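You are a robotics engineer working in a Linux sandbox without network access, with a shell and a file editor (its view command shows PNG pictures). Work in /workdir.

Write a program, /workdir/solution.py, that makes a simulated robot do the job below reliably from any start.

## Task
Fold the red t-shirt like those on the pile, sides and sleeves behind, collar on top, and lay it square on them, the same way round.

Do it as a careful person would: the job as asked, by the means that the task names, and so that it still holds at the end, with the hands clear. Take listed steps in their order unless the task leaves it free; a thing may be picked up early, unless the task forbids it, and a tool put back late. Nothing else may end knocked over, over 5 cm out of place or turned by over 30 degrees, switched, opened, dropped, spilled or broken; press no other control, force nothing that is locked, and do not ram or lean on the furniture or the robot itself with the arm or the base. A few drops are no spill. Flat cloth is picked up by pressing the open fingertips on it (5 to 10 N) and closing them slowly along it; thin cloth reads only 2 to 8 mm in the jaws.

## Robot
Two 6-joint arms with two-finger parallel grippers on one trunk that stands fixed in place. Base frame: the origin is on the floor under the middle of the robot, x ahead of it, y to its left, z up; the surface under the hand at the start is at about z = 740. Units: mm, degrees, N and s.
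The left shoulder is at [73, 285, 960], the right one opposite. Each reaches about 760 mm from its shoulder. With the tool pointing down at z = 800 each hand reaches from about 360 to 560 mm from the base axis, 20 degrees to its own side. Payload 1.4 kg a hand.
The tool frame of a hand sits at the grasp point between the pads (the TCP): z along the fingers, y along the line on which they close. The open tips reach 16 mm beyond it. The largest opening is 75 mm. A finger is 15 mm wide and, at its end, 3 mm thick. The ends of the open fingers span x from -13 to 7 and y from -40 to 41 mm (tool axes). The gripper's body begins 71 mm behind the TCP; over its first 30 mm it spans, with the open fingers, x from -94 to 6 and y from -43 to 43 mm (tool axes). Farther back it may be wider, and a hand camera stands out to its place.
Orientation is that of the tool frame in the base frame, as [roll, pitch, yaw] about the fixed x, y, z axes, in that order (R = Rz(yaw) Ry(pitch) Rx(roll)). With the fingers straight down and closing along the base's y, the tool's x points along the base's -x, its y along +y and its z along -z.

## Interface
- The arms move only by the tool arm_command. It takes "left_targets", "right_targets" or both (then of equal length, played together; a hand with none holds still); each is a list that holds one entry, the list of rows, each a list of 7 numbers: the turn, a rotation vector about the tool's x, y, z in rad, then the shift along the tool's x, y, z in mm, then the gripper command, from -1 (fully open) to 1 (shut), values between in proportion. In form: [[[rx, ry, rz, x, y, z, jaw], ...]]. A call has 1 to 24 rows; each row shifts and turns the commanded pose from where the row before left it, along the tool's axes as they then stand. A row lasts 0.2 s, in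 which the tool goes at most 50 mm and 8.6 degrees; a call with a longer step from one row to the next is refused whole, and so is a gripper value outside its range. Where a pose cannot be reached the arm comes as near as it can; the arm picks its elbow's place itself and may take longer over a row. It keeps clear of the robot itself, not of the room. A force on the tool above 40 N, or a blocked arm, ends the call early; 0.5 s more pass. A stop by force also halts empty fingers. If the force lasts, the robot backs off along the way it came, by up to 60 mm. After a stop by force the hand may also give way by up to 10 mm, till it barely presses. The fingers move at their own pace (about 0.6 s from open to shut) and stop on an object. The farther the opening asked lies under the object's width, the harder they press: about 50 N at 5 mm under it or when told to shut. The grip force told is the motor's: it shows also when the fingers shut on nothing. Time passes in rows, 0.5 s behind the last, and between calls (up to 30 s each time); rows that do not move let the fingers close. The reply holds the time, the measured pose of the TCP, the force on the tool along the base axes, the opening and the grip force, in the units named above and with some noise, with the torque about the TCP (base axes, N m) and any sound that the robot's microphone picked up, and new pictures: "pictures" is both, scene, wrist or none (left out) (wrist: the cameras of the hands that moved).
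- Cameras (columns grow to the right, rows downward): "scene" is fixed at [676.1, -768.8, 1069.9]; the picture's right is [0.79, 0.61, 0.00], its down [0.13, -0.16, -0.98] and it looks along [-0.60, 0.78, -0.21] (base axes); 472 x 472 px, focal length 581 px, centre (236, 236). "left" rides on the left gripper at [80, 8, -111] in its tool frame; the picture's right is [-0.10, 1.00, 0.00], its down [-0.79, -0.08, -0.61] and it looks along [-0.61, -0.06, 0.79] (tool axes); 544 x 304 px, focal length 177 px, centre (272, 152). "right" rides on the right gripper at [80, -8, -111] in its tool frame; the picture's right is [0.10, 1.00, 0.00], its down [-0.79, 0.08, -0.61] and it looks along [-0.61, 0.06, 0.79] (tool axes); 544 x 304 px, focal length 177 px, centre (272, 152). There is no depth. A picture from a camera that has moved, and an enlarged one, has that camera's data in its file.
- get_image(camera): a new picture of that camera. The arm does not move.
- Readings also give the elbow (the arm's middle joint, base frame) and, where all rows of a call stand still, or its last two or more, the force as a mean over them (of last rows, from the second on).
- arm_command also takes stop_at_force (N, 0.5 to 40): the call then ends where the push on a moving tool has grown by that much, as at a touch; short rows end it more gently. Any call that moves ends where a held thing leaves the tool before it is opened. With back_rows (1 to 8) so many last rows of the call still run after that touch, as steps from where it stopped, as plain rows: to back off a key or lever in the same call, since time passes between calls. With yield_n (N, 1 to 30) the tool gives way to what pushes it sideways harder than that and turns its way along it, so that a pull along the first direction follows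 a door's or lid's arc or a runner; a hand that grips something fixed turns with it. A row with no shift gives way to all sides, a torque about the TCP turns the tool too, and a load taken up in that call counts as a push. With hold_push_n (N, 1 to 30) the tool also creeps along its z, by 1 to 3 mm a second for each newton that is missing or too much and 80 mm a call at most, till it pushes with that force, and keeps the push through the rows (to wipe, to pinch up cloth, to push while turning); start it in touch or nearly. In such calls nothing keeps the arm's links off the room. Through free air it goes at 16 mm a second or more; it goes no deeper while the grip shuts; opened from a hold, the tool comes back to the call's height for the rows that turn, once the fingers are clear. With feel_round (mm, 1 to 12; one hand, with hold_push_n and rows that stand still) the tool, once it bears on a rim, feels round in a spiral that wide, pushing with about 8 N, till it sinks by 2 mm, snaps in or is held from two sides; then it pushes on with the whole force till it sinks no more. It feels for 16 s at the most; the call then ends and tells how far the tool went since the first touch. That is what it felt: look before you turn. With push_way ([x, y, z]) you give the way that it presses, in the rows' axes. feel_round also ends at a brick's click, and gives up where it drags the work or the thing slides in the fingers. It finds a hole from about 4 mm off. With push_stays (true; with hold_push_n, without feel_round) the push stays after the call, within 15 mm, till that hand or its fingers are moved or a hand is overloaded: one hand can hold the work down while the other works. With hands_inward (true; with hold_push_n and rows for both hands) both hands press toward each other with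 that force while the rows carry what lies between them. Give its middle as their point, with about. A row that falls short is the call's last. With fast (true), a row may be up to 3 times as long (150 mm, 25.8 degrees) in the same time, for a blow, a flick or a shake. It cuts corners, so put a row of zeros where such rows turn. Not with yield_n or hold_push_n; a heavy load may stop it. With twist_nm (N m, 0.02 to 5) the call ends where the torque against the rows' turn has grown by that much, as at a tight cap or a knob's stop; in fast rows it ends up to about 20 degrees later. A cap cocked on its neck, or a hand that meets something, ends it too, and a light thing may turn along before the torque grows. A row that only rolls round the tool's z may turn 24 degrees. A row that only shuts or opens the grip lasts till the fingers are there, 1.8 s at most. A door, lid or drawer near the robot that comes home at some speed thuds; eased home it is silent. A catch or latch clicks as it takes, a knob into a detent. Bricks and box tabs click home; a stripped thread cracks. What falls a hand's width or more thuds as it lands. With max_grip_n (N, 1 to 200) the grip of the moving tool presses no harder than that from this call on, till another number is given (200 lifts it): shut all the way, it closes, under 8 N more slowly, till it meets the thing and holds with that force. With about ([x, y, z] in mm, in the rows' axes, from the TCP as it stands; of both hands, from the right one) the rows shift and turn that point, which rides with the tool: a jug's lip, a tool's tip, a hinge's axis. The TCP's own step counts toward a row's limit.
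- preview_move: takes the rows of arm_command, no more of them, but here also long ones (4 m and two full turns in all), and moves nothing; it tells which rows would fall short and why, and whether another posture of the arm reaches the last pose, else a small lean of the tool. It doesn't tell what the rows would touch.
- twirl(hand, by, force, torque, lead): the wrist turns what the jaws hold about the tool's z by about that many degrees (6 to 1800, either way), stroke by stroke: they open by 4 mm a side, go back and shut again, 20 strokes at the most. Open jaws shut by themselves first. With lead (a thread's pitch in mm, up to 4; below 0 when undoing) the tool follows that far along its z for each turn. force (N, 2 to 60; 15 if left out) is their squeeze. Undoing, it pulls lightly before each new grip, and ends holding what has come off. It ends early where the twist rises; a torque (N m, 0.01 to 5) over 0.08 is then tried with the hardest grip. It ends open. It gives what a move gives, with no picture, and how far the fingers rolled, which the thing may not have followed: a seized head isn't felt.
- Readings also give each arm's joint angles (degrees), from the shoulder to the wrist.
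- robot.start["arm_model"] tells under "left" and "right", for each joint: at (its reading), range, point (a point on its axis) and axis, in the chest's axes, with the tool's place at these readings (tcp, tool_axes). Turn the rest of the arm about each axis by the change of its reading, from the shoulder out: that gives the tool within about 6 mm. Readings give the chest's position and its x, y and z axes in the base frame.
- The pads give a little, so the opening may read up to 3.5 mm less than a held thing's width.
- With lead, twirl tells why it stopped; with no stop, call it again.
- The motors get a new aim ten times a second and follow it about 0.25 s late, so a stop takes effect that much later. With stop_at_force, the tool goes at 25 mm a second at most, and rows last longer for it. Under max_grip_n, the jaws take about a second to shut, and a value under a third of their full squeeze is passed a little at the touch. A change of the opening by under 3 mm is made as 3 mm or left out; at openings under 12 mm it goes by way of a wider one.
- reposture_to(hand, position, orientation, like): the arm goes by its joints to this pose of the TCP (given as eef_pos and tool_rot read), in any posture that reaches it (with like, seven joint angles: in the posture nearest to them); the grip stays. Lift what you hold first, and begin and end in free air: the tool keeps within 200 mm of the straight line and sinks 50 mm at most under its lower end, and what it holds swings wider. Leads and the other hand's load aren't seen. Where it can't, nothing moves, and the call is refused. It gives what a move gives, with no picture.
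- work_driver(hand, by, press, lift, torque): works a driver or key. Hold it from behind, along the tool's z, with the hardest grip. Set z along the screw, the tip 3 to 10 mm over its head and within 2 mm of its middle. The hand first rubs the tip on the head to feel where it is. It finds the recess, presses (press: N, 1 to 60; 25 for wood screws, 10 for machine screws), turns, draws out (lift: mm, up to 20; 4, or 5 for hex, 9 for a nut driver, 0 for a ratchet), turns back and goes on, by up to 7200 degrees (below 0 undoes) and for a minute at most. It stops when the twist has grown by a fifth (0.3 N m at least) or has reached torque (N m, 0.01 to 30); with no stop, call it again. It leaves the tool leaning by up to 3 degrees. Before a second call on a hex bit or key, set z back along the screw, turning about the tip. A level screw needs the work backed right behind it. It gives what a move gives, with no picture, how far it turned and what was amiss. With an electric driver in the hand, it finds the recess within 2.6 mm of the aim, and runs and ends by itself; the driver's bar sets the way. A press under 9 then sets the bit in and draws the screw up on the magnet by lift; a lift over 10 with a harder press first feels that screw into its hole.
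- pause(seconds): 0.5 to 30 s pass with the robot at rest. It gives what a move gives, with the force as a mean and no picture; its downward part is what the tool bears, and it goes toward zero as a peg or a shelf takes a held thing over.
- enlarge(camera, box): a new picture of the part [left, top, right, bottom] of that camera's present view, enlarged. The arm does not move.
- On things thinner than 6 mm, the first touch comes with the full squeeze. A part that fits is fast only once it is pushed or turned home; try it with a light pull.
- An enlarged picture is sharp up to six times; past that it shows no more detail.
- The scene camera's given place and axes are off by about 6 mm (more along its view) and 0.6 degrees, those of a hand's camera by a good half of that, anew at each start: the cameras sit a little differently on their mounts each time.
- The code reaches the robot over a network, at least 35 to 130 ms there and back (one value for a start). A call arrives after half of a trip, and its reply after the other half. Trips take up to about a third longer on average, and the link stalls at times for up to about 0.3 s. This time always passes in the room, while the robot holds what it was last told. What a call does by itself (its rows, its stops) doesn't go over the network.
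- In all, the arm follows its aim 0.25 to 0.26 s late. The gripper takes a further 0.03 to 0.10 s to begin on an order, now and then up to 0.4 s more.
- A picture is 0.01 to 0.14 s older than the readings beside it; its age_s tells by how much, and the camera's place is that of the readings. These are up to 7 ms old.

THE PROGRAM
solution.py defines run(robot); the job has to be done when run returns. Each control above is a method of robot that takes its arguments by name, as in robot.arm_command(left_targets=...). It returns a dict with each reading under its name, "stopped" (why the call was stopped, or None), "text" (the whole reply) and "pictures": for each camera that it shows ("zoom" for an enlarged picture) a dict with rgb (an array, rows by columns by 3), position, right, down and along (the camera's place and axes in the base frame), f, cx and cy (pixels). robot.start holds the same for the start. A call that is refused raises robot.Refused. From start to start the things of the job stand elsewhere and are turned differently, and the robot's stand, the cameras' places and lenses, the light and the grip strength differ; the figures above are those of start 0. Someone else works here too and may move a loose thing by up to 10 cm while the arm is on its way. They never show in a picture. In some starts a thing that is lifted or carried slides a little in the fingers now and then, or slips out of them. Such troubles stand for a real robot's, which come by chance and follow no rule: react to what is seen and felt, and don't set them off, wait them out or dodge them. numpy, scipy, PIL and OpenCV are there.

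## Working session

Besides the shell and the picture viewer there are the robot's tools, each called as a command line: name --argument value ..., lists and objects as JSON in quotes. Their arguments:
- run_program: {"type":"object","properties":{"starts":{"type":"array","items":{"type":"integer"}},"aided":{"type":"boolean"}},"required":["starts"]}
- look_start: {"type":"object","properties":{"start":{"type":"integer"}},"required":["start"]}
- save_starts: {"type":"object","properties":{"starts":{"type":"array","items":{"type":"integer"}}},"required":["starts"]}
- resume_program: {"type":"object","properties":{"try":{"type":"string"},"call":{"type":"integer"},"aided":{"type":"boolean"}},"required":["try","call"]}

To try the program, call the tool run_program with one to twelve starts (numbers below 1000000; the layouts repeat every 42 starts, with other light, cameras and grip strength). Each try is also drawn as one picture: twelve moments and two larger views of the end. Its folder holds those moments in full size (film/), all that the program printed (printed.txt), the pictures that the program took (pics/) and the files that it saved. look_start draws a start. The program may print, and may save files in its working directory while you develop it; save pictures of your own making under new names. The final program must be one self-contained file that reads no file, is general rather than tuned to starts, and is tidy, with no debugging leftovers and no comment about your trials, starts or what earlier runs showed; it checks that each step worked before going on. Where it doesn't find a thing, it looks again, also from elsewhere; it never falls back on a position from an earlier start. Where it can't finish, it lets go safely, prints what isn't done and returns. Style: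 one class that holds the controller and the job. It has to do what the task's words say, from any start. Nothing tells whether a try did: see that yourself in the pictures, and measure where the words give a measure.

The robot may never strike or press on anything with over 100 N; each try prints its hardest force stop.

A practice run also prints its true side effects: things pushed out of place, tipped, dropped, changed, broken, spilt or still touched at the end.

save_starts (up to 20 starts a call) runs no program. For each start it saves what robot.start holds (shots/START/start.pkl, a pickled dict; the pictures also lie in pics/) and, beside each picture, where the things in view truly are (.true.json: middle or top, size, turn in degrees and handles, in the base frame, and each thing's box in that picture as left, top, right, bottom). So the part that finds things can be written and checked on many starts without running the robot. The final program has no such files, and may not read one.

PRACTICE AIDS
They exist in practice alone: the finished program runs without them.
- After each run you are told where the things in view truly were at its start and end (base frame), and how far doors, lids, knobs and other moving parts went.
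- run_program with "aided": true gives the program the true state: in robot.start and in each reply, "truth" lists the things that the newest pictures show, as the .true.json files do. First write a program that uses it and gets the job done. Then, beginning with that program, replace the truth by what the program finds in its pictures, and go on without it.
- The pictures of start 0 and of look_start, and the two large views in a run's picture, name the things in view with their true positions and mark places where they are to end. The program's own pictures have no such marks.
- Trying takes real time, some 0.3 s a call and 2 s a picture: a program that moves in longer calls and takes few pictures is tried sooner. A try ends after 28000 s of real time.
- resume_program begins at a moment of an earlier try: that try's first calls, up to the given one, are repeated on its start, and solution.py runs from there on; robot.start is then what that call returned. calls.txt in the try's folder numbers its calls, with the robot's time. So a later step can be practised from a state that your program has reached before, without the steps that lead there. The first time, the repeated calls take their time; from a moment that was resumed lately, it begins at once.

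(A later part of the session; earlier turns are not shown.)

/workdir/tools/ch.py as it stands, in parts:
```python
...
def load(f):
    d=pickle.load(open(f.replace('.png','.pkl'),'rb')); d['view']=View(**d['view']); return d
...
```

```bash
cd /workdir; cat dev/lab.py dev/exp22.py
```

```text
"""logging, pictures and truth around the core class"""
import os,pickle,time,contextlib,traceback,sys
import core
from core import *
np.set_printoptions(precision=1,suppress=True,linewidth=220)
TAGS=dict(calibrate='cal',find_pile='pile',move_basket='basket',find_basket='basket',take_from_basket='heap',take_from_table='regrip',catch_low_tip='hang',spread='lay',flatten='first',shake_out='shake',fold_side='sleeve',fold_hem='hem',find_strip='strip',draw_near='drag',lift_strip='lift',hang_straight='straight',lay_lower_half='lower',lay_upper_half='upper',inspect='end',set_down='down')
class Lab(ShirtFolder):
    def __init__(s,robot):
        super().__init__(robot); s.n=0; s.np=0; s.tag='cal'; s.t0=time.time(); s.trace=open('trace.txt','w'); s.off=np.zeros(3); s.things={}; s.N=None
        s.no=int(os.getcwd().split('start')[-1].split('_')[0]); s.dry=os.getcwd().startswith('/tmp'); s.note_truth()
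        for m,t in TAGS.items():
            if hasattr(s,m): setattr(s,m,s.tagged(getattr(s,m),t))
        def fit(patch,edge,near,*a):
            M,m=fit_edge(patch,edge,near,*a)
            if not a:
                s.N=M; s.say('neck',s.local(near,M.middle)[:2],'%.1f misfit %.2f'%(M.angle,m),s.local(M,s.corners()))
                if s.tag=='strip': s.say('edges',*[e.astype(int) for e in side_edges(patch,M,[30,60,100,140,180,240,300,360])])
            return M,m
        core.fit_edge=fit
    def tagged(s,f,t):
        def g(*a,**k):
            s.tag=t; r=f(*a,**k)
            if t=='cal' and 'pile' in s.things: P=s.things['pile']; s.off=level(r-(np.array(P['centre'])-52*heading(P['yaw']+90)),0); s.say('off',s.off,s.error['left'][3:6],s.error['right'][3:6],s.gains['left'],s.gains['right'])
            if t=='pile' and 'pile' in s.things: P=s.things['pile']; s.say(r.middle,'%.0f'%r.angle,s.local(r,P['centre']+s.off),'%.1f'%(r.angle-P['yaw']-90))
            if t=='hang': s.say('caught',((s.corners()[0]-s.pose('left')[0])@s.pose('left')[1]).round(),'span %.0f'%np.linalg.norm(s.pose('left')[0]-s.pose('right')[0]))
            if t=='shake': s.tag='flat'

            if t=='end':
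                s.scene(area(s.pile.middle,150,150,790)); s.note()
                if 'shirt' in s.things: T=s.things['shirt']; s.say('box',s.local(s.pile,np.array(T['corners'])+s.off),T['top_z'],s.local(s.pile,s.things['pile']['centre']+s.off))
            return r
        return g
    def note_truth(s):
        for t in s.state.get('truth',[]):
            k={'red t-shirt':'shirt','shirt basket':'basket'}.get(t['name'],'pile' if t['centre'][2]>760 else 'low'); s.things[k]=t
    def call(s,name,**a):
        r=super().call(name,**a); s.n+=1; s.note_truth(); st=s.state; T=s.things.get('shirt',{})
        print(s.n,name[:3],s.tag,'%.1f %.0f'%(st['time'],time.time()-s.t0),*[x for h in SIDE for x in(h[0].upper(),s.pose(h)[0].round().astype(int).tolist(),st[h+'_contact_force'],st[h+'_opening'],st[h+'_grip_force'])],'|',T.get('own_corners'),T.get('neck'),T.get('lies_open'),r.get('stopped') or '',file=s.trace,flush=True)
        if r.get('stopped'): print('  stopped',s.tag,r['stopped'][:110])
        return r
    def snap(s,hand,points=None):
        v=super().snap(hand,points); s.np+=1
        if not s.dry:
            n=f'{s.np:02d}_{s.tag}'; cv2.imwrite(n+'.png',v.rgb[...,::-1])
            pickle.dump(dict(view=v._asdict(),things=dict(s.things),off=s.off,hand=hand,pose={h:s.pose(h) for h in SIDE},q=s.joints(hand),error=s.error,jaw=dict(s.jaw),pile=s.pile and tuple(s.pile),N=s.N and tuple(s.N)),open(n+'.pkl','wb'))
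        return v
    def scene(s,points):
        if s.dry: return
        p=s.robot.start['pictures']['scene']; v=View(p['rgb'],vec(*p['position']),np.array([p[k] for k in('right','down','along')]),p['f'],vec(p['cx'],p['cy']),None)
        uv=project(v,points); box=np.r_[np.clip(uv.min(0)-10,0,440),np.clip(uv.max(0)+10,30,472)]
        z=s.call('enlarge',camera='scene',box=[int(b) for b in box])['pictures']['zoom']; s.np+=1; cv2.imwrite(f'{s.np:02d}_{s.tag}_scene.png',z['rgb'][...,::-1])
    def say(s,*a): print('%.0f'%s.state['time'],s.tag,*a,flush=True)
    def corners(s):
        T=s.things.get('shirt'); return np.array(T['own_corners']+[T['neck']])+s.off if T else np.zeros((5,3))
    def press(s,h,push,op,*a):
        p0=s.pose(h)[0]; t=s.state['time']; w=super().press(h,push,op,*a); b=bearing(h,p0)
        s.say('open' if a else 'pinch',h[0],s.local(s.N,p0) if s.N else p0.round(),'slide',((s.pose(h)[0]-p0)@turn(UP,b)).round(),'r %.0f t %.1f'%(np.linalg.norm((p0-foot(h))[:2]),s.state['time']-t),s.state[h+'_opening'],s.state[h+'_grip_force']); return w
    def local(s,P,p): return ((p-P.middle)@turn(UP,P.angle)).round().astype(int).tolist()
    def note(s): s.say(s.local(s.pile,np.array([s.pose(h)[0] for h in SIDE])),s.local(s.pile,s.corners()),[s.state[h+'_opening'] for h in SIDE])
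    def follow(s,*a,**k):
        try: super().follow(*a,**k)
        except Setback as e: s.say('SHORT',e,s.state.get('text','')[:300]); raise
    def hem_offset(s,z):
        if s.dry: return 20-s.skew*5
        try: o=super().hem_offset(z)
        except Setback as e: s.say(e); o=np.mean(s.local(s.pile,s.corners()[:2]),0)[1]
        s.say('skew %.1f offset %.0f'%(s.skew,o),s.local(s.pile,s.corners()[:2])); return o
    def fold_edge(s,N,side):
        e=95. if s.dry else super().fold_edge(N,side); s.say('edge',e,s.local(N,s.pose('right')[0])); return e
def quiet(cls):
    def run(robot):
        with open('log.txt','w',buffering=1) as o, contextlib.redirect_stdout(o):
            try: cls(robot).job()
            except Exception: traceback.print_exc(file=o)
    return run
import sys; sys.path.insert(0,'/workdir/dev')
from lab import *
#      unpinch hem  touch1 touch2 grip      end stroke rise
PLAN={157:(1,0,70,90,(68,8,60),42,90,0),158:(1,78,110,90,(68,8,60),42,90,0),159:(2,0,90,75,(68,8,60),42,90,-6),
      160:(1,78,90,75,(70,6,52),50,85,-6),161:(1,0,70,105,(70,6,52),50,85,0),162:(2,72,110,90,(68,8,60),42,90,-6),
      163:(1,0,110,90,(68,8,60),42,105,-6),164:(1,72,70,90,(70,6,52),50,100,0),165:(2,0,90,90,(70,6,52),50,85,-6),
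      166:(1,78,90,105,(68,8,60),42,90,-6),167:(2,78,70,75,(68,8,60),42,105,0),168:(1,0,110,75,(68,8,60),42,90,0)}
class Exp(Lab):
    def job(s):
        s.plan=PLAN[s.no]; s.say(s.plan); s.U,HH,T1,T2,G,end,stroke,rise=s.plan; core.GRIP_ACROSS,core.GRIP_FROM,core.GRIP_TO=map(float,G); D=core.DROP=LENGTH+7-G[2]
        s.pile=s.find_pile(s.calibrate()+vec(50,0,0)); s.rest('left'); home=s.find_basket(BASKET_ZONE); basket=s.move_basket(home,ASIDE)
        s.take_from_basket(basket); s.catch_low_tip(); neck,patch=s.flatten(s.spread())
        for side in (-1,1):
            if HH: s.fold_hem(neck,side,HH)
            s.fold_side(neck,side,*(sleeve_spot(patch,neck,side) or (105,175)))
        neck=s.draw_near(s.find_strip(neck,420)); s.lift_strip(neck); P=s.pile; top=P.middle[2]+D
        for i,t in enumerate((T1,T2)):
            if i: s.carry((P,-95,top-105),(P,-10,top-35),(P,100,top+25))
            s.hang_straight(); s.lay_lower_half(t); s.note()
            if not s.dry: s.snap('right'); s.scene(np.r_[area(P.middle,140,130,760),area(P.middle,140,130,950)])
        s.lay_upper_half(end,stroke,rise); s.inspect(); s.pat(); s.inspect()
    def find_strip(s,near,length):
        patch,_=s.survey(near,(-30,420),(-130,150)); neck,m=core.fit_edge(patch,top_edge(66,66),near); r,l=side_edges(patch,neck,[40,60,80]); mid=(l-r)/2
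        return Place(spot(neck,0,mid.mean(),TABLE),neck.angle)
    def smooth_pleats(s,goal):
        if s.U==1: return super().smooth_pleats(goal)
        s.travel({h:[(level(s.pose(h)[0],TABLE+3+4*SIDE[h]),s.pose(h)[1])] for h in SIDE},10); s.say('down',[(s.pose(h)[0][2].round(),s.state[h+'_contact_force']) for h in SIDE])
        rows={}
        for h in SIDE:
            d=(-22*heading(goal.angle)/6)@s.pose(h)[1]; dn=-6*UP@s.pose(h)[1]; rows[h]=[[0,0,0,*dn,1.]]+[[0,0,0,*d,1-2*o/WIDEST] for o in np.linspace(10,60,6)]; s.jaw[h]=60.
        s.send({h:np.array(r,float).tolist() for h,r in rows.items()}); s.say('opened',[(s.pose(h)[0][2].round(),s.state[h+'_contact_force']) for h in SIDE]); s.lift(*SIDE)
    def flatten(s,neck):
        patch,up=s.survey(neck,(-30,220),(-220,220)); neck,m=core.fit_edge(patch,top_edge(110,238),neck); goal=s.place_for_shirt(264,20,268)
        if m>1.1: raise Setback('shoulders')
        for i in range(2):
            s.shake_out(neck,goal); patch,_=s.survey(goal,(-30,420),(-230,230)); neck,m=core.fit_edge(patch,body_outline(),goal); k=core.fit_edge(patch,top_edge(66,66),neck,15,6)[1]; s.say('collar %.2f'%k)
            if m<1.5 and k<.5 or i: return neck,patch
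            s.U=1
    def pat(s):
        s.tag='pat'; pile=s.pile; s.jaw['right']=70.; z=pile.middle[2]; way=[]
        for u,v in((20,0),(-35,0),(-88,-35),(-88,35)):
            way+=[(spot(pile,u,v,z+h),tool(pile.angle,0)) for h in(70,12,70)]
        s.swing({'right':s.solve('right',way[0][0]+50*UP,way[0][1])}); s.travel({'right':way},30)
run=quiet(Exp)
```

```bash
cd /workdir/runs; for s in 157 158 159 160 161 162 163 164 165 166 167 168; do echo "== $s"; grep -E "^[0-9]+ (cal \(|first neck|flat neck|flat collar|strip edges|end box|pat box|.*SHORT)|Setback|Error" 022_start$s/log.txt | cut -c1-210; done
```

```text
== 157
0 cal (1, 0, 70, 90, (68, 8, 60), 42, 90, 0)
157 first neck [4, 6] 34.3 misfit 0.31 [[414, 105, 6], [123, 104, 6], [106, -199, 7], [104, 239, 5], [3, 3, 2]]
203 flat neck [1, -1] 20.4 misfit 1.11 [[433, 145, 2], [408, -164, 2], [88, -212, 13], [106, 232, 4], [2, -2, 2]]
203 flat collar 0.16
239 strip edges [ 89  90  87  84  83  79 112 126] [101 103 103 102 106 109 111 114]
260 strip edges [ 89  92  89  87  85  82 110 140] [100 105 104 103 105 108 109 111]
320 end box [[-119, 448, -212], [-75, 251, -173], [0, 299, -229], [-7, 393, 25]] 965.0 [0, 2, -8]
338 end box [[-180, 392, -262], [-90, 355, 2], [-27, 448, -160], [-152, 519, -159]] 960.0 [0, 2, -8]
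== 158
0 cal (1, 78, 110, 90, (68, 8, 60), 42, 90, 0)
148 first neck [6, 5] 31.9 misfit 0.31 [[420, 128, 13], [163, 102, 19], [105, -198, 1], [103, 245, 6], [3, 5, 2]]
192 flat neck [-3, -10] 17.4 misfit 1.22 [[421, 163, 2], [409, -145, 13], [92, -192, 3], [96, 249, 11], [1, 13, 2]]
192 flat collar 0.38
260 strip edges [ 98 102 104 102  99  88  73  59] [ 74  80  88  95 101 104  87  89]
283 strip edges [ 95 100 100 100  97  89  78  67] [82 86 88 90 91 92 92 93]
345 end box [[-65, 96, 11], [-71, -79, 20], [138, -76, -18], [134, 87, -18]] 817.0 [3, 2, -8]
367 end box [[-65, 96, 10], [-72, -78, 18], [138, -76, -18], [134, 87, -18]] 816.0 [3, 2, -8]
== 159
0 cal (2, 0, 90, 75, (68, 8, 60), 42, 90, -6)
167 first neck [-1, 2] 31.4 misfit 0.40 [[418, 128, 5], [120, 106, 18], [120, -203, 9], [102, 239, 10], [3, 4, 2]]
205 flat neck [-7, -2] 17.8 misfit 0.83 [[428, 158, 2], [419, -151, 7], [95, -213, 3], [82, 244, 4], [4, 2, 2]]
205 flat collar 0.15
240 strip edges [ 95  96  97  96  97  98 111 121] [91 92 88 86 89 90 93 96]
262 strip edges [92 92 89 84 80 70 72 72] [ 94  94  96 102 111 120 130 141]
328 end box [[-74, 97, 16], [-71, -111, 9], [108, -133, -31], [137, 83, 14]] 817.0 [-2, 2, -8]
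349 end box [[-74, 97, 15], [-71, -111, 9], [108, -133, -31], [137, 83, 14]] 816.0 [-2, 2, -8]
== 160
0 cal (1, 78, 90, 75, (70, 6, 52), 50, 85, -6)
151 first neck [-48, -8] 24.2 misfit 1.62 [[125, 284, 10], [-29, 3, 4], [181, -180, 4], [436, 184, 1], [209, 65, 2]]
    if m>1.1: raise Setback('shoulders')
core.Setback: shoulders
== 161
0 cal (1, 0, 70, 105, (70, 6, 52), 50, 85, 0)
154 first neck [-6, 1] 36.5 misfit 0.34 [[423, 100, 7], [146, 105, 16], [111, -196, 1], [101, 241, 6], [1, 2, 3]]
195 flat neck [-8, 4] 17.0 misfit 0.86 [[425, 147, 2], [412, -159, 11], [93, -181, 6], [108, 231, 1], [-1, 3, 2]]
195 flat collar 0.17
231 strip edges [108 103 104 105 110 118 124 133] [92 93 92 90 92 91 95 95]
254 strip edges [ 94  93 103 107 111 115 121 124] [ 92  93  93  94  95  98  98 100]
258 lift SHORT the left hand falls short of its aim time: 258.0
    raise Setback(f"the {hand} hand falls short of its aim")
core.Setback: the left hand falls short of its aim
== 162
0 cal (2, 72, 110, 90, (68, 8, 60), 42, 90, -6)
156 first neck [-5, -3] 35.2 misfit 0.44 [[429, 108, 2], [138, 109, 17], [110, -199, 5], [111, 239, 1], [1, 6, 2]]
198 flat neck [-11, -3] 18.8 misfit 1.11 [[431, 148, 2], [406, -160, 8], [90, -202, 4], [119, 177, 1], [3, -1, 2]]
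198 flat collar 0.16
209 hem SHORT the right hand falls short of its aim time: 209.2
    raise Setback(f"the {hand} hand falls short of its aim")
core.Setback: the right hand falls short of its aim
== 163
0 cal (1, 0, 110, 90, (68, 8, 60), 42, 105, -6)
156 first neck [4, 4] 33.1 misfit 0.50 [[413, 115, 14], [113, 105, 15], [102, -185, 1], [122, 217, 4], [0, 4, 2]]
196 flat neck [5, -3] 15.5 misfit 1.16 [[414, 162, 2], [408, -150, 12], [97, -207, 4], [89, 248, 1], [3, 7, 2]]
196 flat collar 0.50
232 strip edges [78 76 80 79 80 78 77 80] [108 108 111 111 113 118 145 190]
253 strip edges [ 93  95 101 103 107 109 112 118] [105 101  96  92  90  87  99 126]
332 end box [[-67, 88, 24], [-67, -125, -12], [107, -129, -34], [108, 92, 25]] 833.0 [0, 2, -8]
354 end box [[-70, 87, 22], [-67, -125, -12], [107, -129, -34], [108, 92, 25]] 834.0 [0, 2, -8]
== 164
0 cal (1, 72, 70, 90, (70, 6, 52), 50, 100, 0)
157 first neck [-10, -1] 34.2 misfit 0.42 [[432, 106, 14], [147, 105, 17], [124, -201, 5], [102, 242, 8], [5, 3, 2]]
198 flat neck [-8, -2] 18.4 misfit 1.09 [[428, 149, 2], [416, -159, 4], [90, -203, 4], [99, 198, 5], [2, 2, 2]]
198 flat collar 0.18
267 strip edges [ 86  98 107 123 116 110  74  75] [79 83 90 94 93 94 69 59]
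294 strip edges [ 86  96 104 114 111 106  76  61] [81 83 88 92 91 95 81 82]
364 end box [[-73, 91, 21], [-74, -117, 1], [103, -128, -27], [120, 112, -21]] 826.0 [0, 3, -8]
382 end box [[-76, 90, 14], [-74, -117, 2], [103, -128, -27], [120, 112, -21]] 821.0 [0, 3, -8]
== 165
0 cal (2, 0, 90, 90, (70, 6, 52), 50, 85, -6)
150 first neck [-1, 7] 33.7 misfit 0.42 [[418, 113, 2], [128, 104, 13], [109, -204, 4], [102, 236, 7], [1, 2, 2]]
191 flat neck [-5, -7] 19.2 misfit 1.13 [[429, 144, 2], [391, -143, 4], [73, -185, 7], [113, 222, 1], [-1, 1, 2]]
191 flat collar 0.15
238 strip edges [ 96  99 101 105 108 112 121 155] [ 86  83  82  80  81  86  87 116]
260 strip edges [ 96 101 103 102 105 105 110 131] [ 85  86  87  89  92  95  97 131]
342 end box [[-58, 87, 16], [-70, -103, 10], [137, -77, -32], [129, 90, 1]] 831.0 [1, 2, -8]
360 end box [[-59, 88, 13], [-70, -103, 10], [137, -77, -32], [129, 90, 1]] 829.0 [1, 2, -8]
== 166
0 cal (1, 78, 90, 105, (68, 8, 60), 42, 90, -6)
152 first neck [-5, -9] 35.7 misfit 0.33 [[422, 96, 9], [136, 104, 16], [90, -185, 7], [105, 247, 5], [2, 7, 2]]
193 flat neck [-6, 1] 17.8 misfit 1.19 [[423, 144, 2], [406, -159, 12], [95, -208, 3], [99, 239, 11], [0, 2, 2]]
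193 flat collar 0.16
255 strip edges [85 91 91 87 82 83 69 62] [86 88 92 93 96 96 91 89]
282 strip edges [86 91 92 90 85 88 78 72] [82 85 88 88 89 90 81 80]
346 end box [[-62, -108, 1], [126, -118, -37], [119, 122, -35], [-63, 102, 17]] 818.0 [-2, 2, -8]
368 end box [[-62, -108, 1], [126, -118, -37], [119, 122, -35], [-65, 102, 15]] 815.0 [-2, 2, -8]
== 167
0 cal (2, 78, 70, 75, (68, 8, 60), 42, 105, 0)
159 first neck [0, 4] 29.9 misfit 0.27 [[429, 134, 3], [129, 105, 16], [117, -202, 10], [105, 245, 5], [5, 4, 2]]
197 flat neck [-4, 4] 14.8 misfit 0.68 [[401, 156, 1], [414, -153, 11], [103, -191, 5], [85, 244, 11], [1, 5, 2]]
197 flat collar 0.14
283 strip edges [89 89 85 93 94 85 82 60] [ 90  94  95  98 100 102  85  80]
366 end box [[-40, -69, 42], [134, -78, 0], [165, 69, -20], [-36, 100, 13]] 845.0 [2, 1, -8]
388 end box [[-43, -72, 24], [133, -78, 0], [164, 69, -19], [-36, 100, 13]] 833.0 [2, 1, -8]
== 168
0 cal (1, 0, 110, 75, (68, 8, 60), 42, 90, 0)
152 first neck [5, 13] 29.6 misfit 0.26 [[424, 134, 4], [126, 103, 14], [119, -203, 8], [102, 243, 5], [3, 3, 2]]
192 flat neck [-5, -1] 18.1 misfit 0.97 [[426, 149, 2], [412, -159, 13], [81, -207, 11], [111, 216, 1], [-2, 2, 2]]
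192 flat collar 0.15
226 strip edges [ 87  90  90  91  92 105 128 147] [ 89  90  90  90  93  96 101 139]
247 strip edges [ 88  90  89  87  85  87 100 119] [ 89  90  93  98 104 111 131 182]
319 end box [[-78, -103, 20], [114, -95, -11], [127, 75, 32], [-75, 87, 31]] 839.0 [0, 3, -8]
339 end box [[-78, -102, 21], [114, -95, -11], [134, 78, 18], [-77, 87, 13]] 821.0 [0, 3, -8]
```

```bash
cd /workdir; cat tools/ch.py; cat tools/mm.py; ls runs/022_start158
```

```text
"""charts of saved views: ch.py cols scale files"""
import sys,pickle; sys.path[:0]=['/workdir/dev','/workdir/tools']
from core import *
def load(f):
    d=pickle.load(open(f.replace('.png','.pkl'),'rb')); d['view']=View(**d['view']); return d
def px(p): return (int(p[0]-CHART_ORIGIN[0]),int(p[1]-CHART_ORIGIN[1]))
def crop(im,x=(190,740),y=(-640,-100)): return np.ascontiguousarray(im[y[0]+1060:y[1]+1060,x[0]-100:x[1]-100].transpose(1,0,2)[::-1,::-1,::-1])
def grid(ims,cols,scale,names=None):
    ims=[cv2.resize(i,None,fx=scale,fy=scale,interpolation=cv2.INTER_AREA) for i in ims]
    if names:
        for i,n in zip(ims,names): cv2.putText(i,n,(3,13),0,.45,(0,255,255),1)
    ims+=[0*ims[0]]*(-len(ims)%cols); cv2.imwrite('/workdir/view/m.jpg',np.vstack([np.hstack(ims[i:i+cols]) for i in range(0,len(ims),cols)]),[1,88])
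def name(f): return f.split('start')[-1][:-4]
if __name__=='__main__':
    ims=[]
    for f in sys.argv[3:]:
        d=load(f); end='_end' in f or '_pile' in f; rgb=chart(d['view'],800 if end else TABLE+4)[0]; T=d['things'].get('shirt')
        if T:
            for c in T['own_corners']+[T['neck']]: cv2.circle(rgb,px(np.array(c)+d['off']),3,(0,255,0),1)
        ims.append(crop(rgb,(190,550),(-220,160)) if end else crop(rgb))
    grid(ims,int(sys.argv[1]),float(sys.argv[2]),[name(f) for f in sys.argv[3:]])
"""equal-height montage: mm.py cols height files"""
import sys,cv2,numpy as np
cols=int(sys.argv[1]); H=int(sys.argv[2]); ims=[]
for f in sys.argv[3:]:
    im=cv2.imread(f)
    if im is None: continue
    k=min(H/im.shape[0],1560/cols/im.shape[1]); im=cv2.resize(im,None,fx=k,fy=k,interpolation=cv2.INTER_AREA)
    cv2.putText(im,f.split('start')[-1][:-4],(3,13),0,0.45,(0,255,255),1); ims.append(im)
rows=[]
for i in range(0,len(ims),cols):
    r=ims[i:i+cols]; h=max(x.shape[0] for x in r); rows.append(np.hstack([np.pad(x,((0,h-x.shape[0]),(0,2),(0,0))) for x in r]))
w=max(r.shape[1] for r in rows); cv2.imwrite('/workdir/view/m.jpg',np.vstack([np.pad(r,((0,2),(0,w-r.shape[1]),(0,0))) for r in rows]),[1,88])
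01_cal.pkl
01_cal.png
02_cal.pkl
02_cal.png
03_cal.pkl
03_cal.png
04_cal.pkl
04_cal.png
05_cal.pkl
05_cal.png
06_cal.pkl
06_cal.png
07_cal.pkl
07_cal.png
08_cal.pkl
08_cal.png
09_cal.pkl
09_cal.png
10_cal.pkl
10_cal.png
11_cal.pkl
11_cal.png
12_cal.pkl
12_cal.png
13_pile.pkl
13_pile.png
14_basket.pkl
14_basket.png
15_basket.pkl
15_basket.png
16_heap.pkl
16_heap.png
17_hang.pkl
17_hang.png
18_hang.pkl
18_hang.png
19_hang.pkl
19_hang.png
20_hang.pkl
20_hang.png
21_first.pkl
21_first.png
22_flat.pkl
22_flat.png
23_sleeve.pkl
23_sleeve.png
24_sleeve.pkl
24_sleeve.png
25_strip.pkl
25_strip.png
26_strip.pkl
26_strip.png
27_straight.pkl
27_straight.png
28_lower.pkl
28_lower.png
29_lower_scene.png
30_straight.pkl
30_straight.png
31_lower.pkl
31_lower.png
32_lower_scene.png
33_end.pkl
33_end.png
34_end_scene.png
35_end.pkl
35_end.png
36_end_scene.png
calls.txt
film
film.png
log.txt
pics
printed.txt
solution.py
trace.txt
```

```bash
cd /workdir; python3 tools/ch.py 4 1.0 $(for s in 158 159 163 164 165 166 167 168; do ls runs/022_start$s/*_end.pkl | tail -1; done); cp view/m.jpg view/a.jpg; python3 tools/mm.py 4 300 $(for s in 158 159 163 164 165 166 167 168; do ls runs/022_start$s/*_end_scene.png | tail -1; done); cp view/m.jpg view/b.jpg
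```

```text
(no output)
```

View /workdir/view/a.jpg

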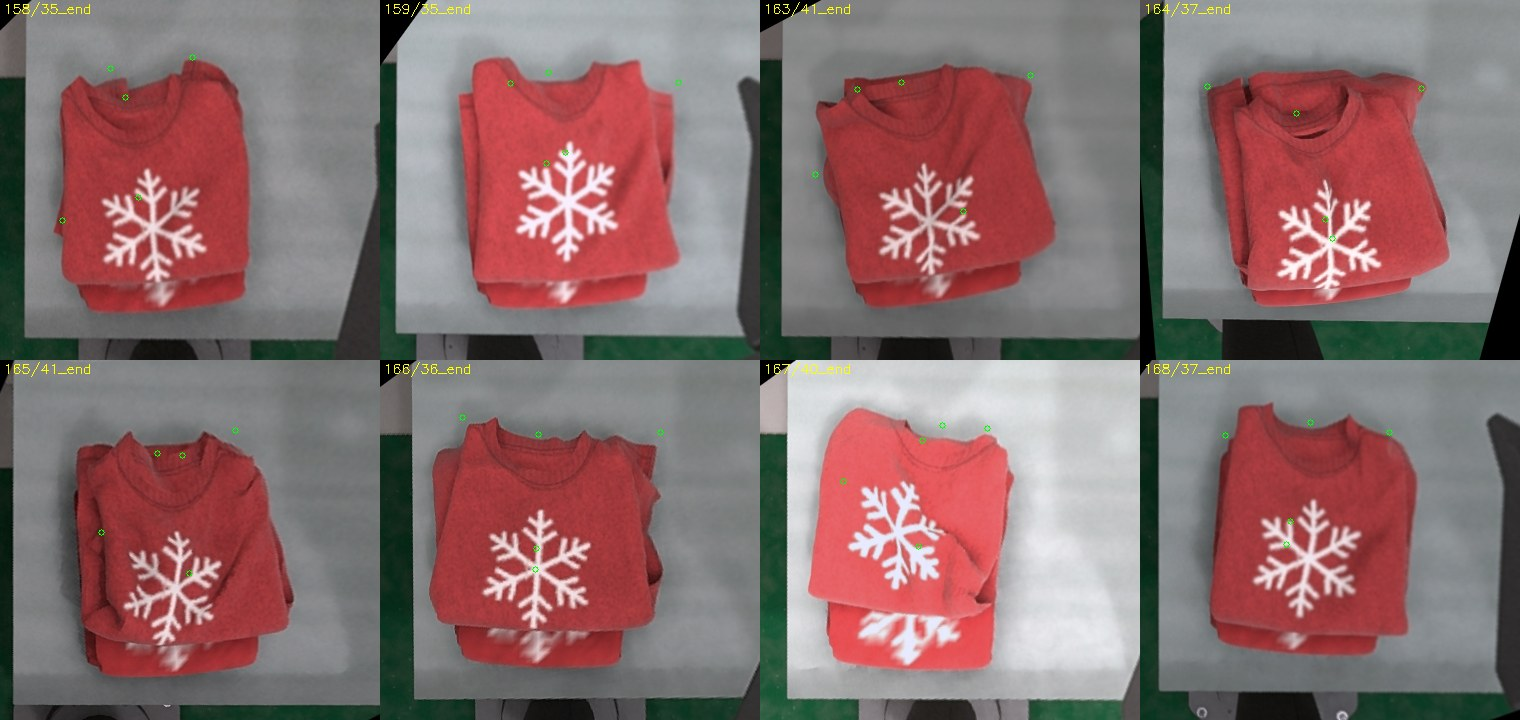

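View /workdir/view/b.jpg

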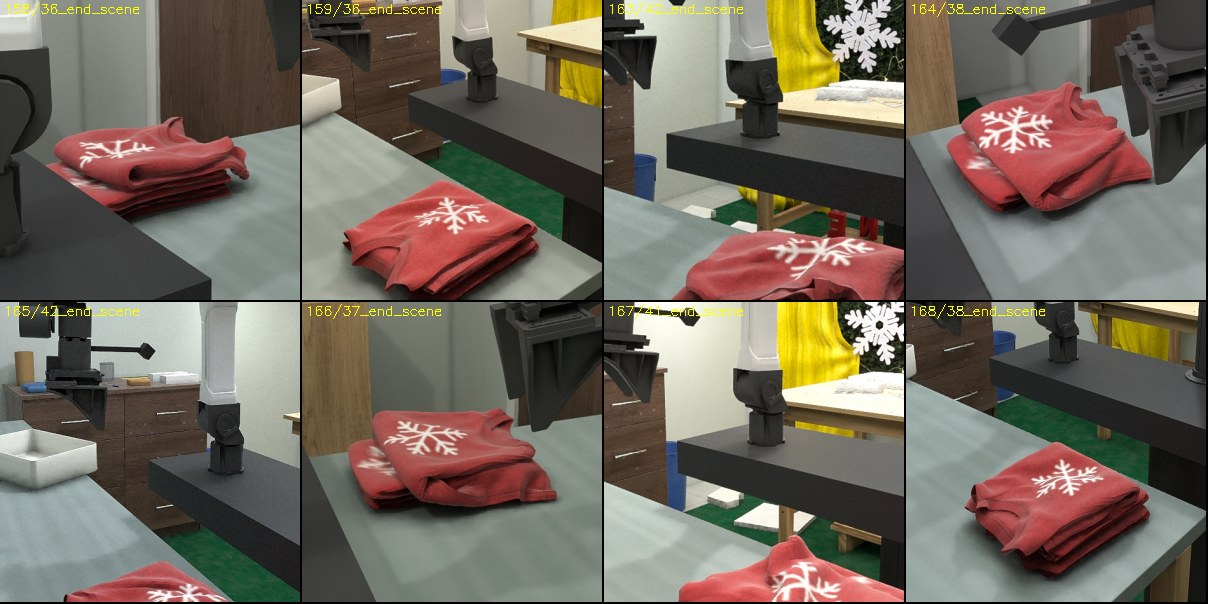

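```bash
cd /workdir; python3 - <<'E'
import pickle
d=pickle.load(open('runs/022_start158/35_end.pkl','rb'))
for k,v in d['things'].items(): print(k,v)
E
cat runs/022_start158/printed.txt | head -40; python3 tools/ch.py 4 0.7 $(for s in 157 158 159 161 163 164 165 166 167 168; do ls runs/022_start$s/*_strip.pkl | tail -1; done)
```

```text
shirt {'name': 'red t-shirt', 'centre': [366.0, 6.0, 793.0], 'corners': [[271.0, 90.0, 789.0], [280.0, -84.0, 797.0], [489.0, -63.0, 761.0], [470.0, 99.0, 761.0]], 'top_z': 816.0, 'own_corners': [[480.0, 44.0, 766.0], [491.0, -38.0, 790.0], [351.0, 16.0, 786.0], [328.0, 92.0, 787.0]], 'lies_open': 0.27, 'neck': [451.0, 29.0, 790.0]}
pile {'name': 'folded red t-shirt', 'centre': [347.0, 2.0, 771.0], 'size': [189.0, 229.0, 21.0], 'yaw': -85.0, 'tilt': 0, 'foot_top_z': [761.0, 782.0]}
low {'name': 'folded red t-shirt', 'centre': [359.0, 10.0, 750.0], 'size': [189.0, 229.0, 21.0], 'yaw': -87.0, 'tilt': 0, 'foot_top_z': [738.0, 762.0]}
basket {'name': 'shirt basket', 'centre': [324.0, -839.0, 780.0], 'size': [300.0, 230.0, 80.0], 'yaw': 116.0, 'tilt': 0, 'foot_top_z': [740.0, 820.0]}
```

View /workdir/view/m.jpg

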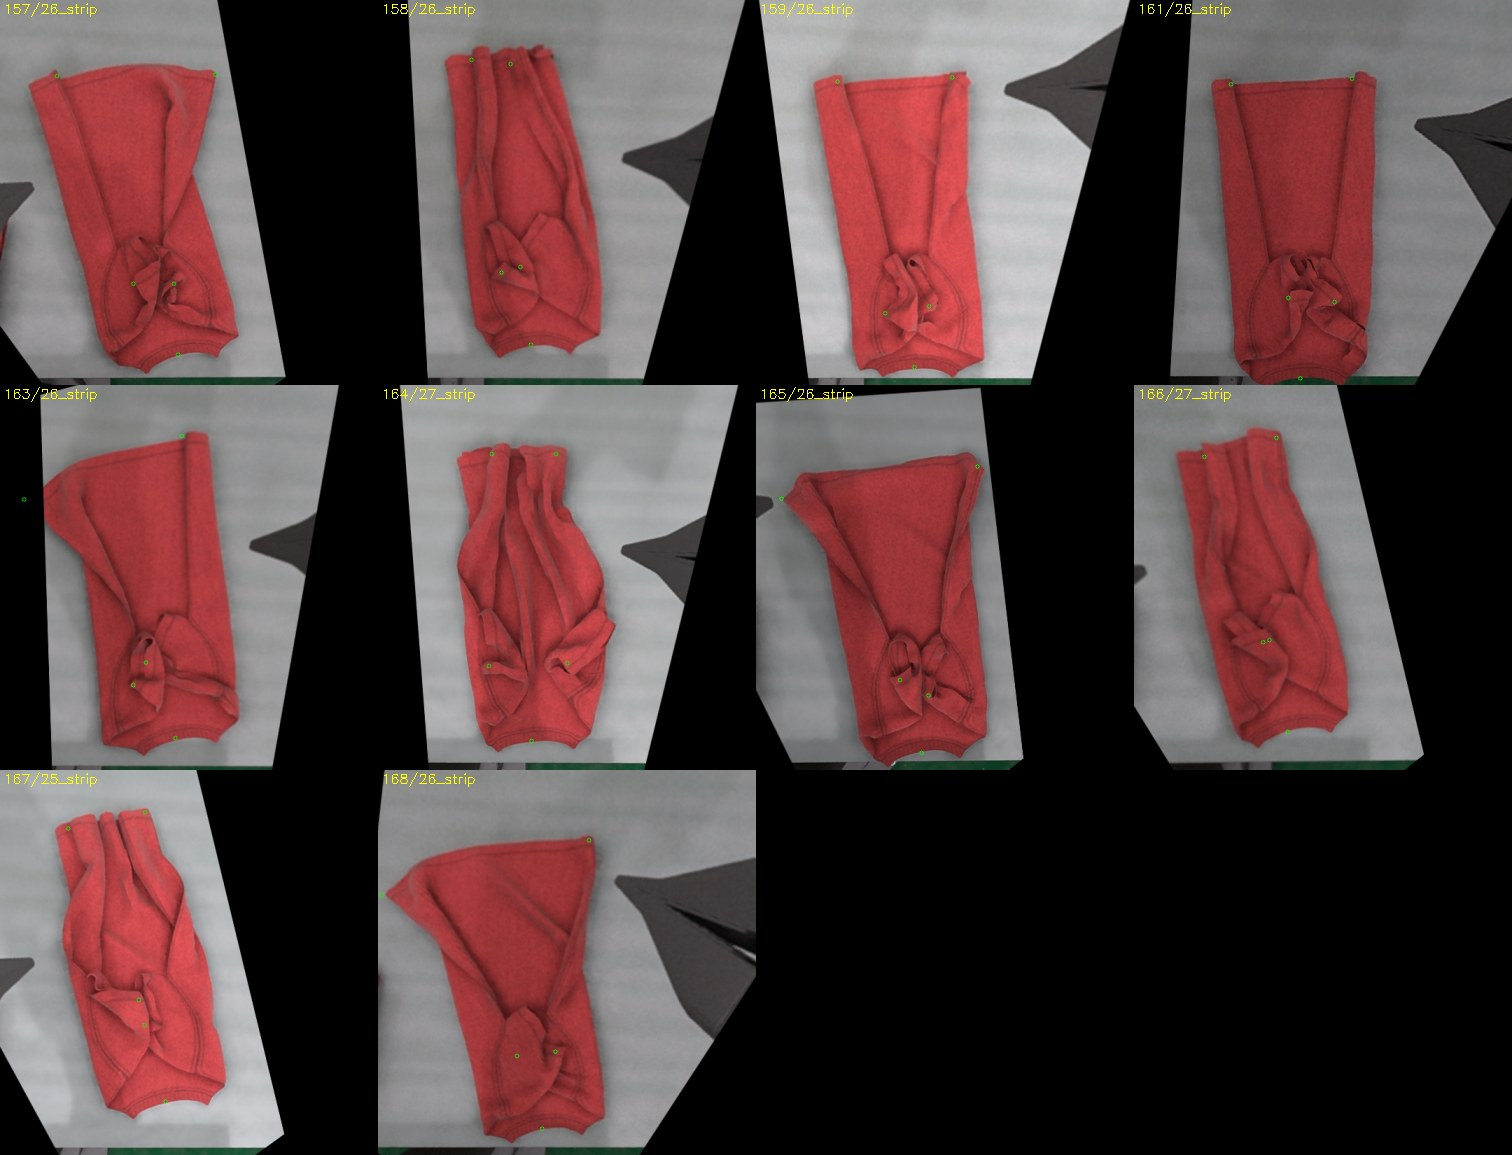

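```bash
cd /workdir; python3 tools/mm.py 5 260 $(for s in 157 158 159 163 164 165 166 167 168; do ls runs/022_start$s/*_straight.png | tail -1; done); cp view/m.jpg view/a.jpg; python3 tools/mm.py 5 330 $(for s in 157 158 159 163 164 165 166 167 168; do ls runs/022_start$s/*_lower_scene.png | tail -1; done); cp view/m.jpg view/b.jpg; for s in 157 158 159 163 164 165 166 167 168; do echo == $s; grep -E "straight|lower" runs/022_start$s/log.txt | cut -c1-200; done
```

```text
== 157
285 straight skew 0.0 offset -3 [[262, 25, -19], [207, -19, -14]]
291 lower [[-146, 68, 201], [-144, -64, 201]] [[117, 55, 14], [106, -77, 12], [-95, -40, 140], [-120, 100, 142], [-172, 4, 186]] [3.2, 3.5]
298 straight skew 0.0 offset -0 [[249, 13, -21], [212, -28, -18]]
303 lower [[-146, 67, 200], [-146, -68, 199]] [[135, 39, -11], [132, -55, 8], [-91, -42, 142], [-113, 100, 144], [-173, 2, 187]] [3.2, 3.5]
== 158
310 straight skew 0.0 offset 4 [[214, 29, -25], [227, -12, -19]]
316 lower [[-141, 67, 198], [-144, -66, 197]] [[141, 38, -21], [151, -48, 5], [-103, 21, 132], [-60, 94, 125], [-167, 17, 182]] [4.8, 4.4]
322 straight skew 0.0 offset -4 [[213, 24, -26], [233, -28, -22]]
327 lower [[-143, 68, 196], [-144, -66, 201]] [[139, 32, -13], [144, -54, 9], [-105, 19, 130], [-68, 96, 120], [-168, 17, 184]] [4.8, 4.1]
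== 159
294 straight skew 0.0 offset -4 [[266, 72, 1], [224, -29, -18]]
299 lower [[-146, 67, 197], [-144, -65, 198]] [[125, 54, 14], [110, -114, -16], [-84, -2, 145], [-80, 12, 141], [-165, 7, 180]] [7.8, 4.4]
306 straight skew 0.0 offset -5 [[273, 27, 1], [239, -46, -19]]
311 lower [[-147, 68, 199], [-146, -67, 197]] [[117, 47, 14], [114, -109, -7], [-81, -2, 149], [-80, 11, 142], [-165, 7, 178]] [7.4, 4.4]
== 163
279 straight skew 0.0 offset -42 [[245, 91, -10], [224, -97, -19]]
282 straight skew -8.0 offset -38 [[250, 86, -12], [223, -101, -30]]
285 straight skew -15.3 offset -27 [[246, 77, -4], [221, -98, -36]]
287 straight skew -16.0 offset -21 [[243, 70, 3], [218, -101, -37]]
293 lower [[-149, 67, 215], [-139, -66, 185]] [[125, 59, 18], [113, -131, -38], [-79, -15, 100], [-90, 101, 165], [-163, 1, 191]] [3.3, 4.6]
299 straight skew -16.0 offset -36 [[233, 28, -1], [207, -109, -38]]
302 straight skew -16.0 offset -37 [[243, 28, -3], [207, -109, -38]]
305 straight skew -16.0 offset -35 [[241, 26, -4], [207, -109, -38]]
308 straight skew -16.0 offset -35 [[237, 25, -4], [207, -109, -38]]
313 lower [[-146, 67, 215], [-140, -67, 184]] [[121, 51, 16], [100, -124, -38], [-78, -22, 94], [-88, 101, 164], [-161, 1, 188]] [3.3, 4.4]
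== 164
325 straight skew 0.0 offset 7 [[241, 89, -17], [219, -92, -37]]
328 straight skew 1.4 offset 1 [[244, 85, -24], [219, -92, -38]]
333 lower [[-146, 70, 206], [-147, -69, 208]] [[128, 92, 13], [92, -91, -37], [-99, -1, 95], [-98, -7, 120], [-167, 16, 207]] [3.8, 3.4]
340 straight skew 1.4 offset -4 [[240, 89, -22], [232, -87, -37]]
346 lower [[-144, 69, 206], [-146, -69, 209]] [[128, 106, -12], [102, -110, -37], [-94, 0, 97], [-94, -6, 119], [-166, 16, 204]] [3.7, 3.4]
== 165
291 straight skew 0.0 offset -32 [[206, -8, -5], [229, -84, -17]]
294 straight skew -6.2 offset -27 [[207, -6, -6], [231, -76, -26]]
297 straight skew -11.4 offset -23 [[203, -2, 1], [225, -65, -32]]
300 straight skew -15.8 offset -21 [[203, -2, 6], [224, -61, -30]]
305 lower [[-148, 69, 223], [-142, -70, 193]] [[97, 1, 14], [116, -76, -30], [-82, 9, 121], [-95, 92, 155], [-180, 7, 196]] [3.2, 4.2]
312 straight skew -16.0 offset -23 [[196, -1, 11], [218, -77, -36]]
315 straight skew -16.0 offset -29 [[197, -5, 4], [216, -76, -38]]
317 straight skew -16.0 offset -23 [[199, 2, 8], [216, -76, -38]]
320 straight skew -16.0 offset -23 [[197, 1, 8], [216, -76, -37]]
326 lower [[-146, 69, 220], [-140, -69, 192]] [[108, -15, 17], [133, -72, -28], [-80, 8, 119], [-88, 88, 154], [-179, 8, 193]] [3.2, 4.0]
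== 166
312 straight skew 0.0 offset 4 [[215, 39, -27], [244, -63, -32]]
317 lower [[-146, 68, 200], [-145, -66, 202]] [[131, 84, -15], [127, -90, -32], [-99, 10, 115], [-87, -17, 129], [-170, 18, 190]] [4.5, 3.9]
324 straight skew 0.0 offset 0 [[204, 36, -26], [242, -60, -34]]
329 lower [[-141, 68, 197], [-145, -65, 201]] [[132, 82, -25], [133, -112, -31], [-96, 11, 112], [-85, -16, 123], [-167, 19, 188]] [4.2, 3.9]
== 167
313 straight skew 0.0 offset -14 [[258, 77, -20], [238, -42, -19]]
316 straight skew -2.7 offset -20 [[264, 67, -24], [240, -42, -27]]
319 straight skew -6.5 offset -27 [[267, 21, -17], [238, -39, -32]]
321 straight skew -11.6 offset -24 [[251, 1, -15], [237, -36, -34]]
327 lower [[-148, 69, 216], [-145, -65, 185]] [[102, 4, 20], [127, -62, 13], [-105, 9, 136], [-99, 90, 149], [-177, -14, 211]] [2.9, 3.9]
334 straight skew -16.0 offset -14 [[206, -13, -8], [241, -28, -35]]
336 straight skew -16.0 offset -13 [[208, -11, -12], [239, -28, -37]]
339 straight skew -16.0 offset -13 [[211, -10, -9], [239, -28, -37]]
342 straight skew -16.0 offset -13 [[210, -10, -10], [239, -28, -37]]
348 lower [[-147, 68, 213], [-142, -67, 183]] [[118, -6, 16], [136, -68, -22], [-96, 5, 133], [-84, 86, 149], [-175, -15, 206]] [2.6, 3.9]
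== 168
280 straight skew 0.0 offset -2 [[216, 96, 3], [223, -17, -18]]
285 lower [[-140, 68, 197], [-145, -66, 201]] [[115, 94, -37], [137, -79, -10], [-116, 18, 141], [-92, 27, 115], [-167, 10, 180]] [5.5, 4.8]
292 straight skew 0.0 offset -9 [[237, 69, -1], [231, -30, -18]]
294 straight skew -1.6 offset -9 [[238, 71, -8], [235, -34, -24]]
297 straight skew -3.4 offset 2 [[237, 72, -2], [233, -18, -25]]
302 lower [[-144, 66, 200], [-147, -67, 197]] [[103, 85, 8], [122, -76, 7], [-123, 15, 137], [-105, 29, 114], [-170, 10, 178]] [5.2, 4.6]
```

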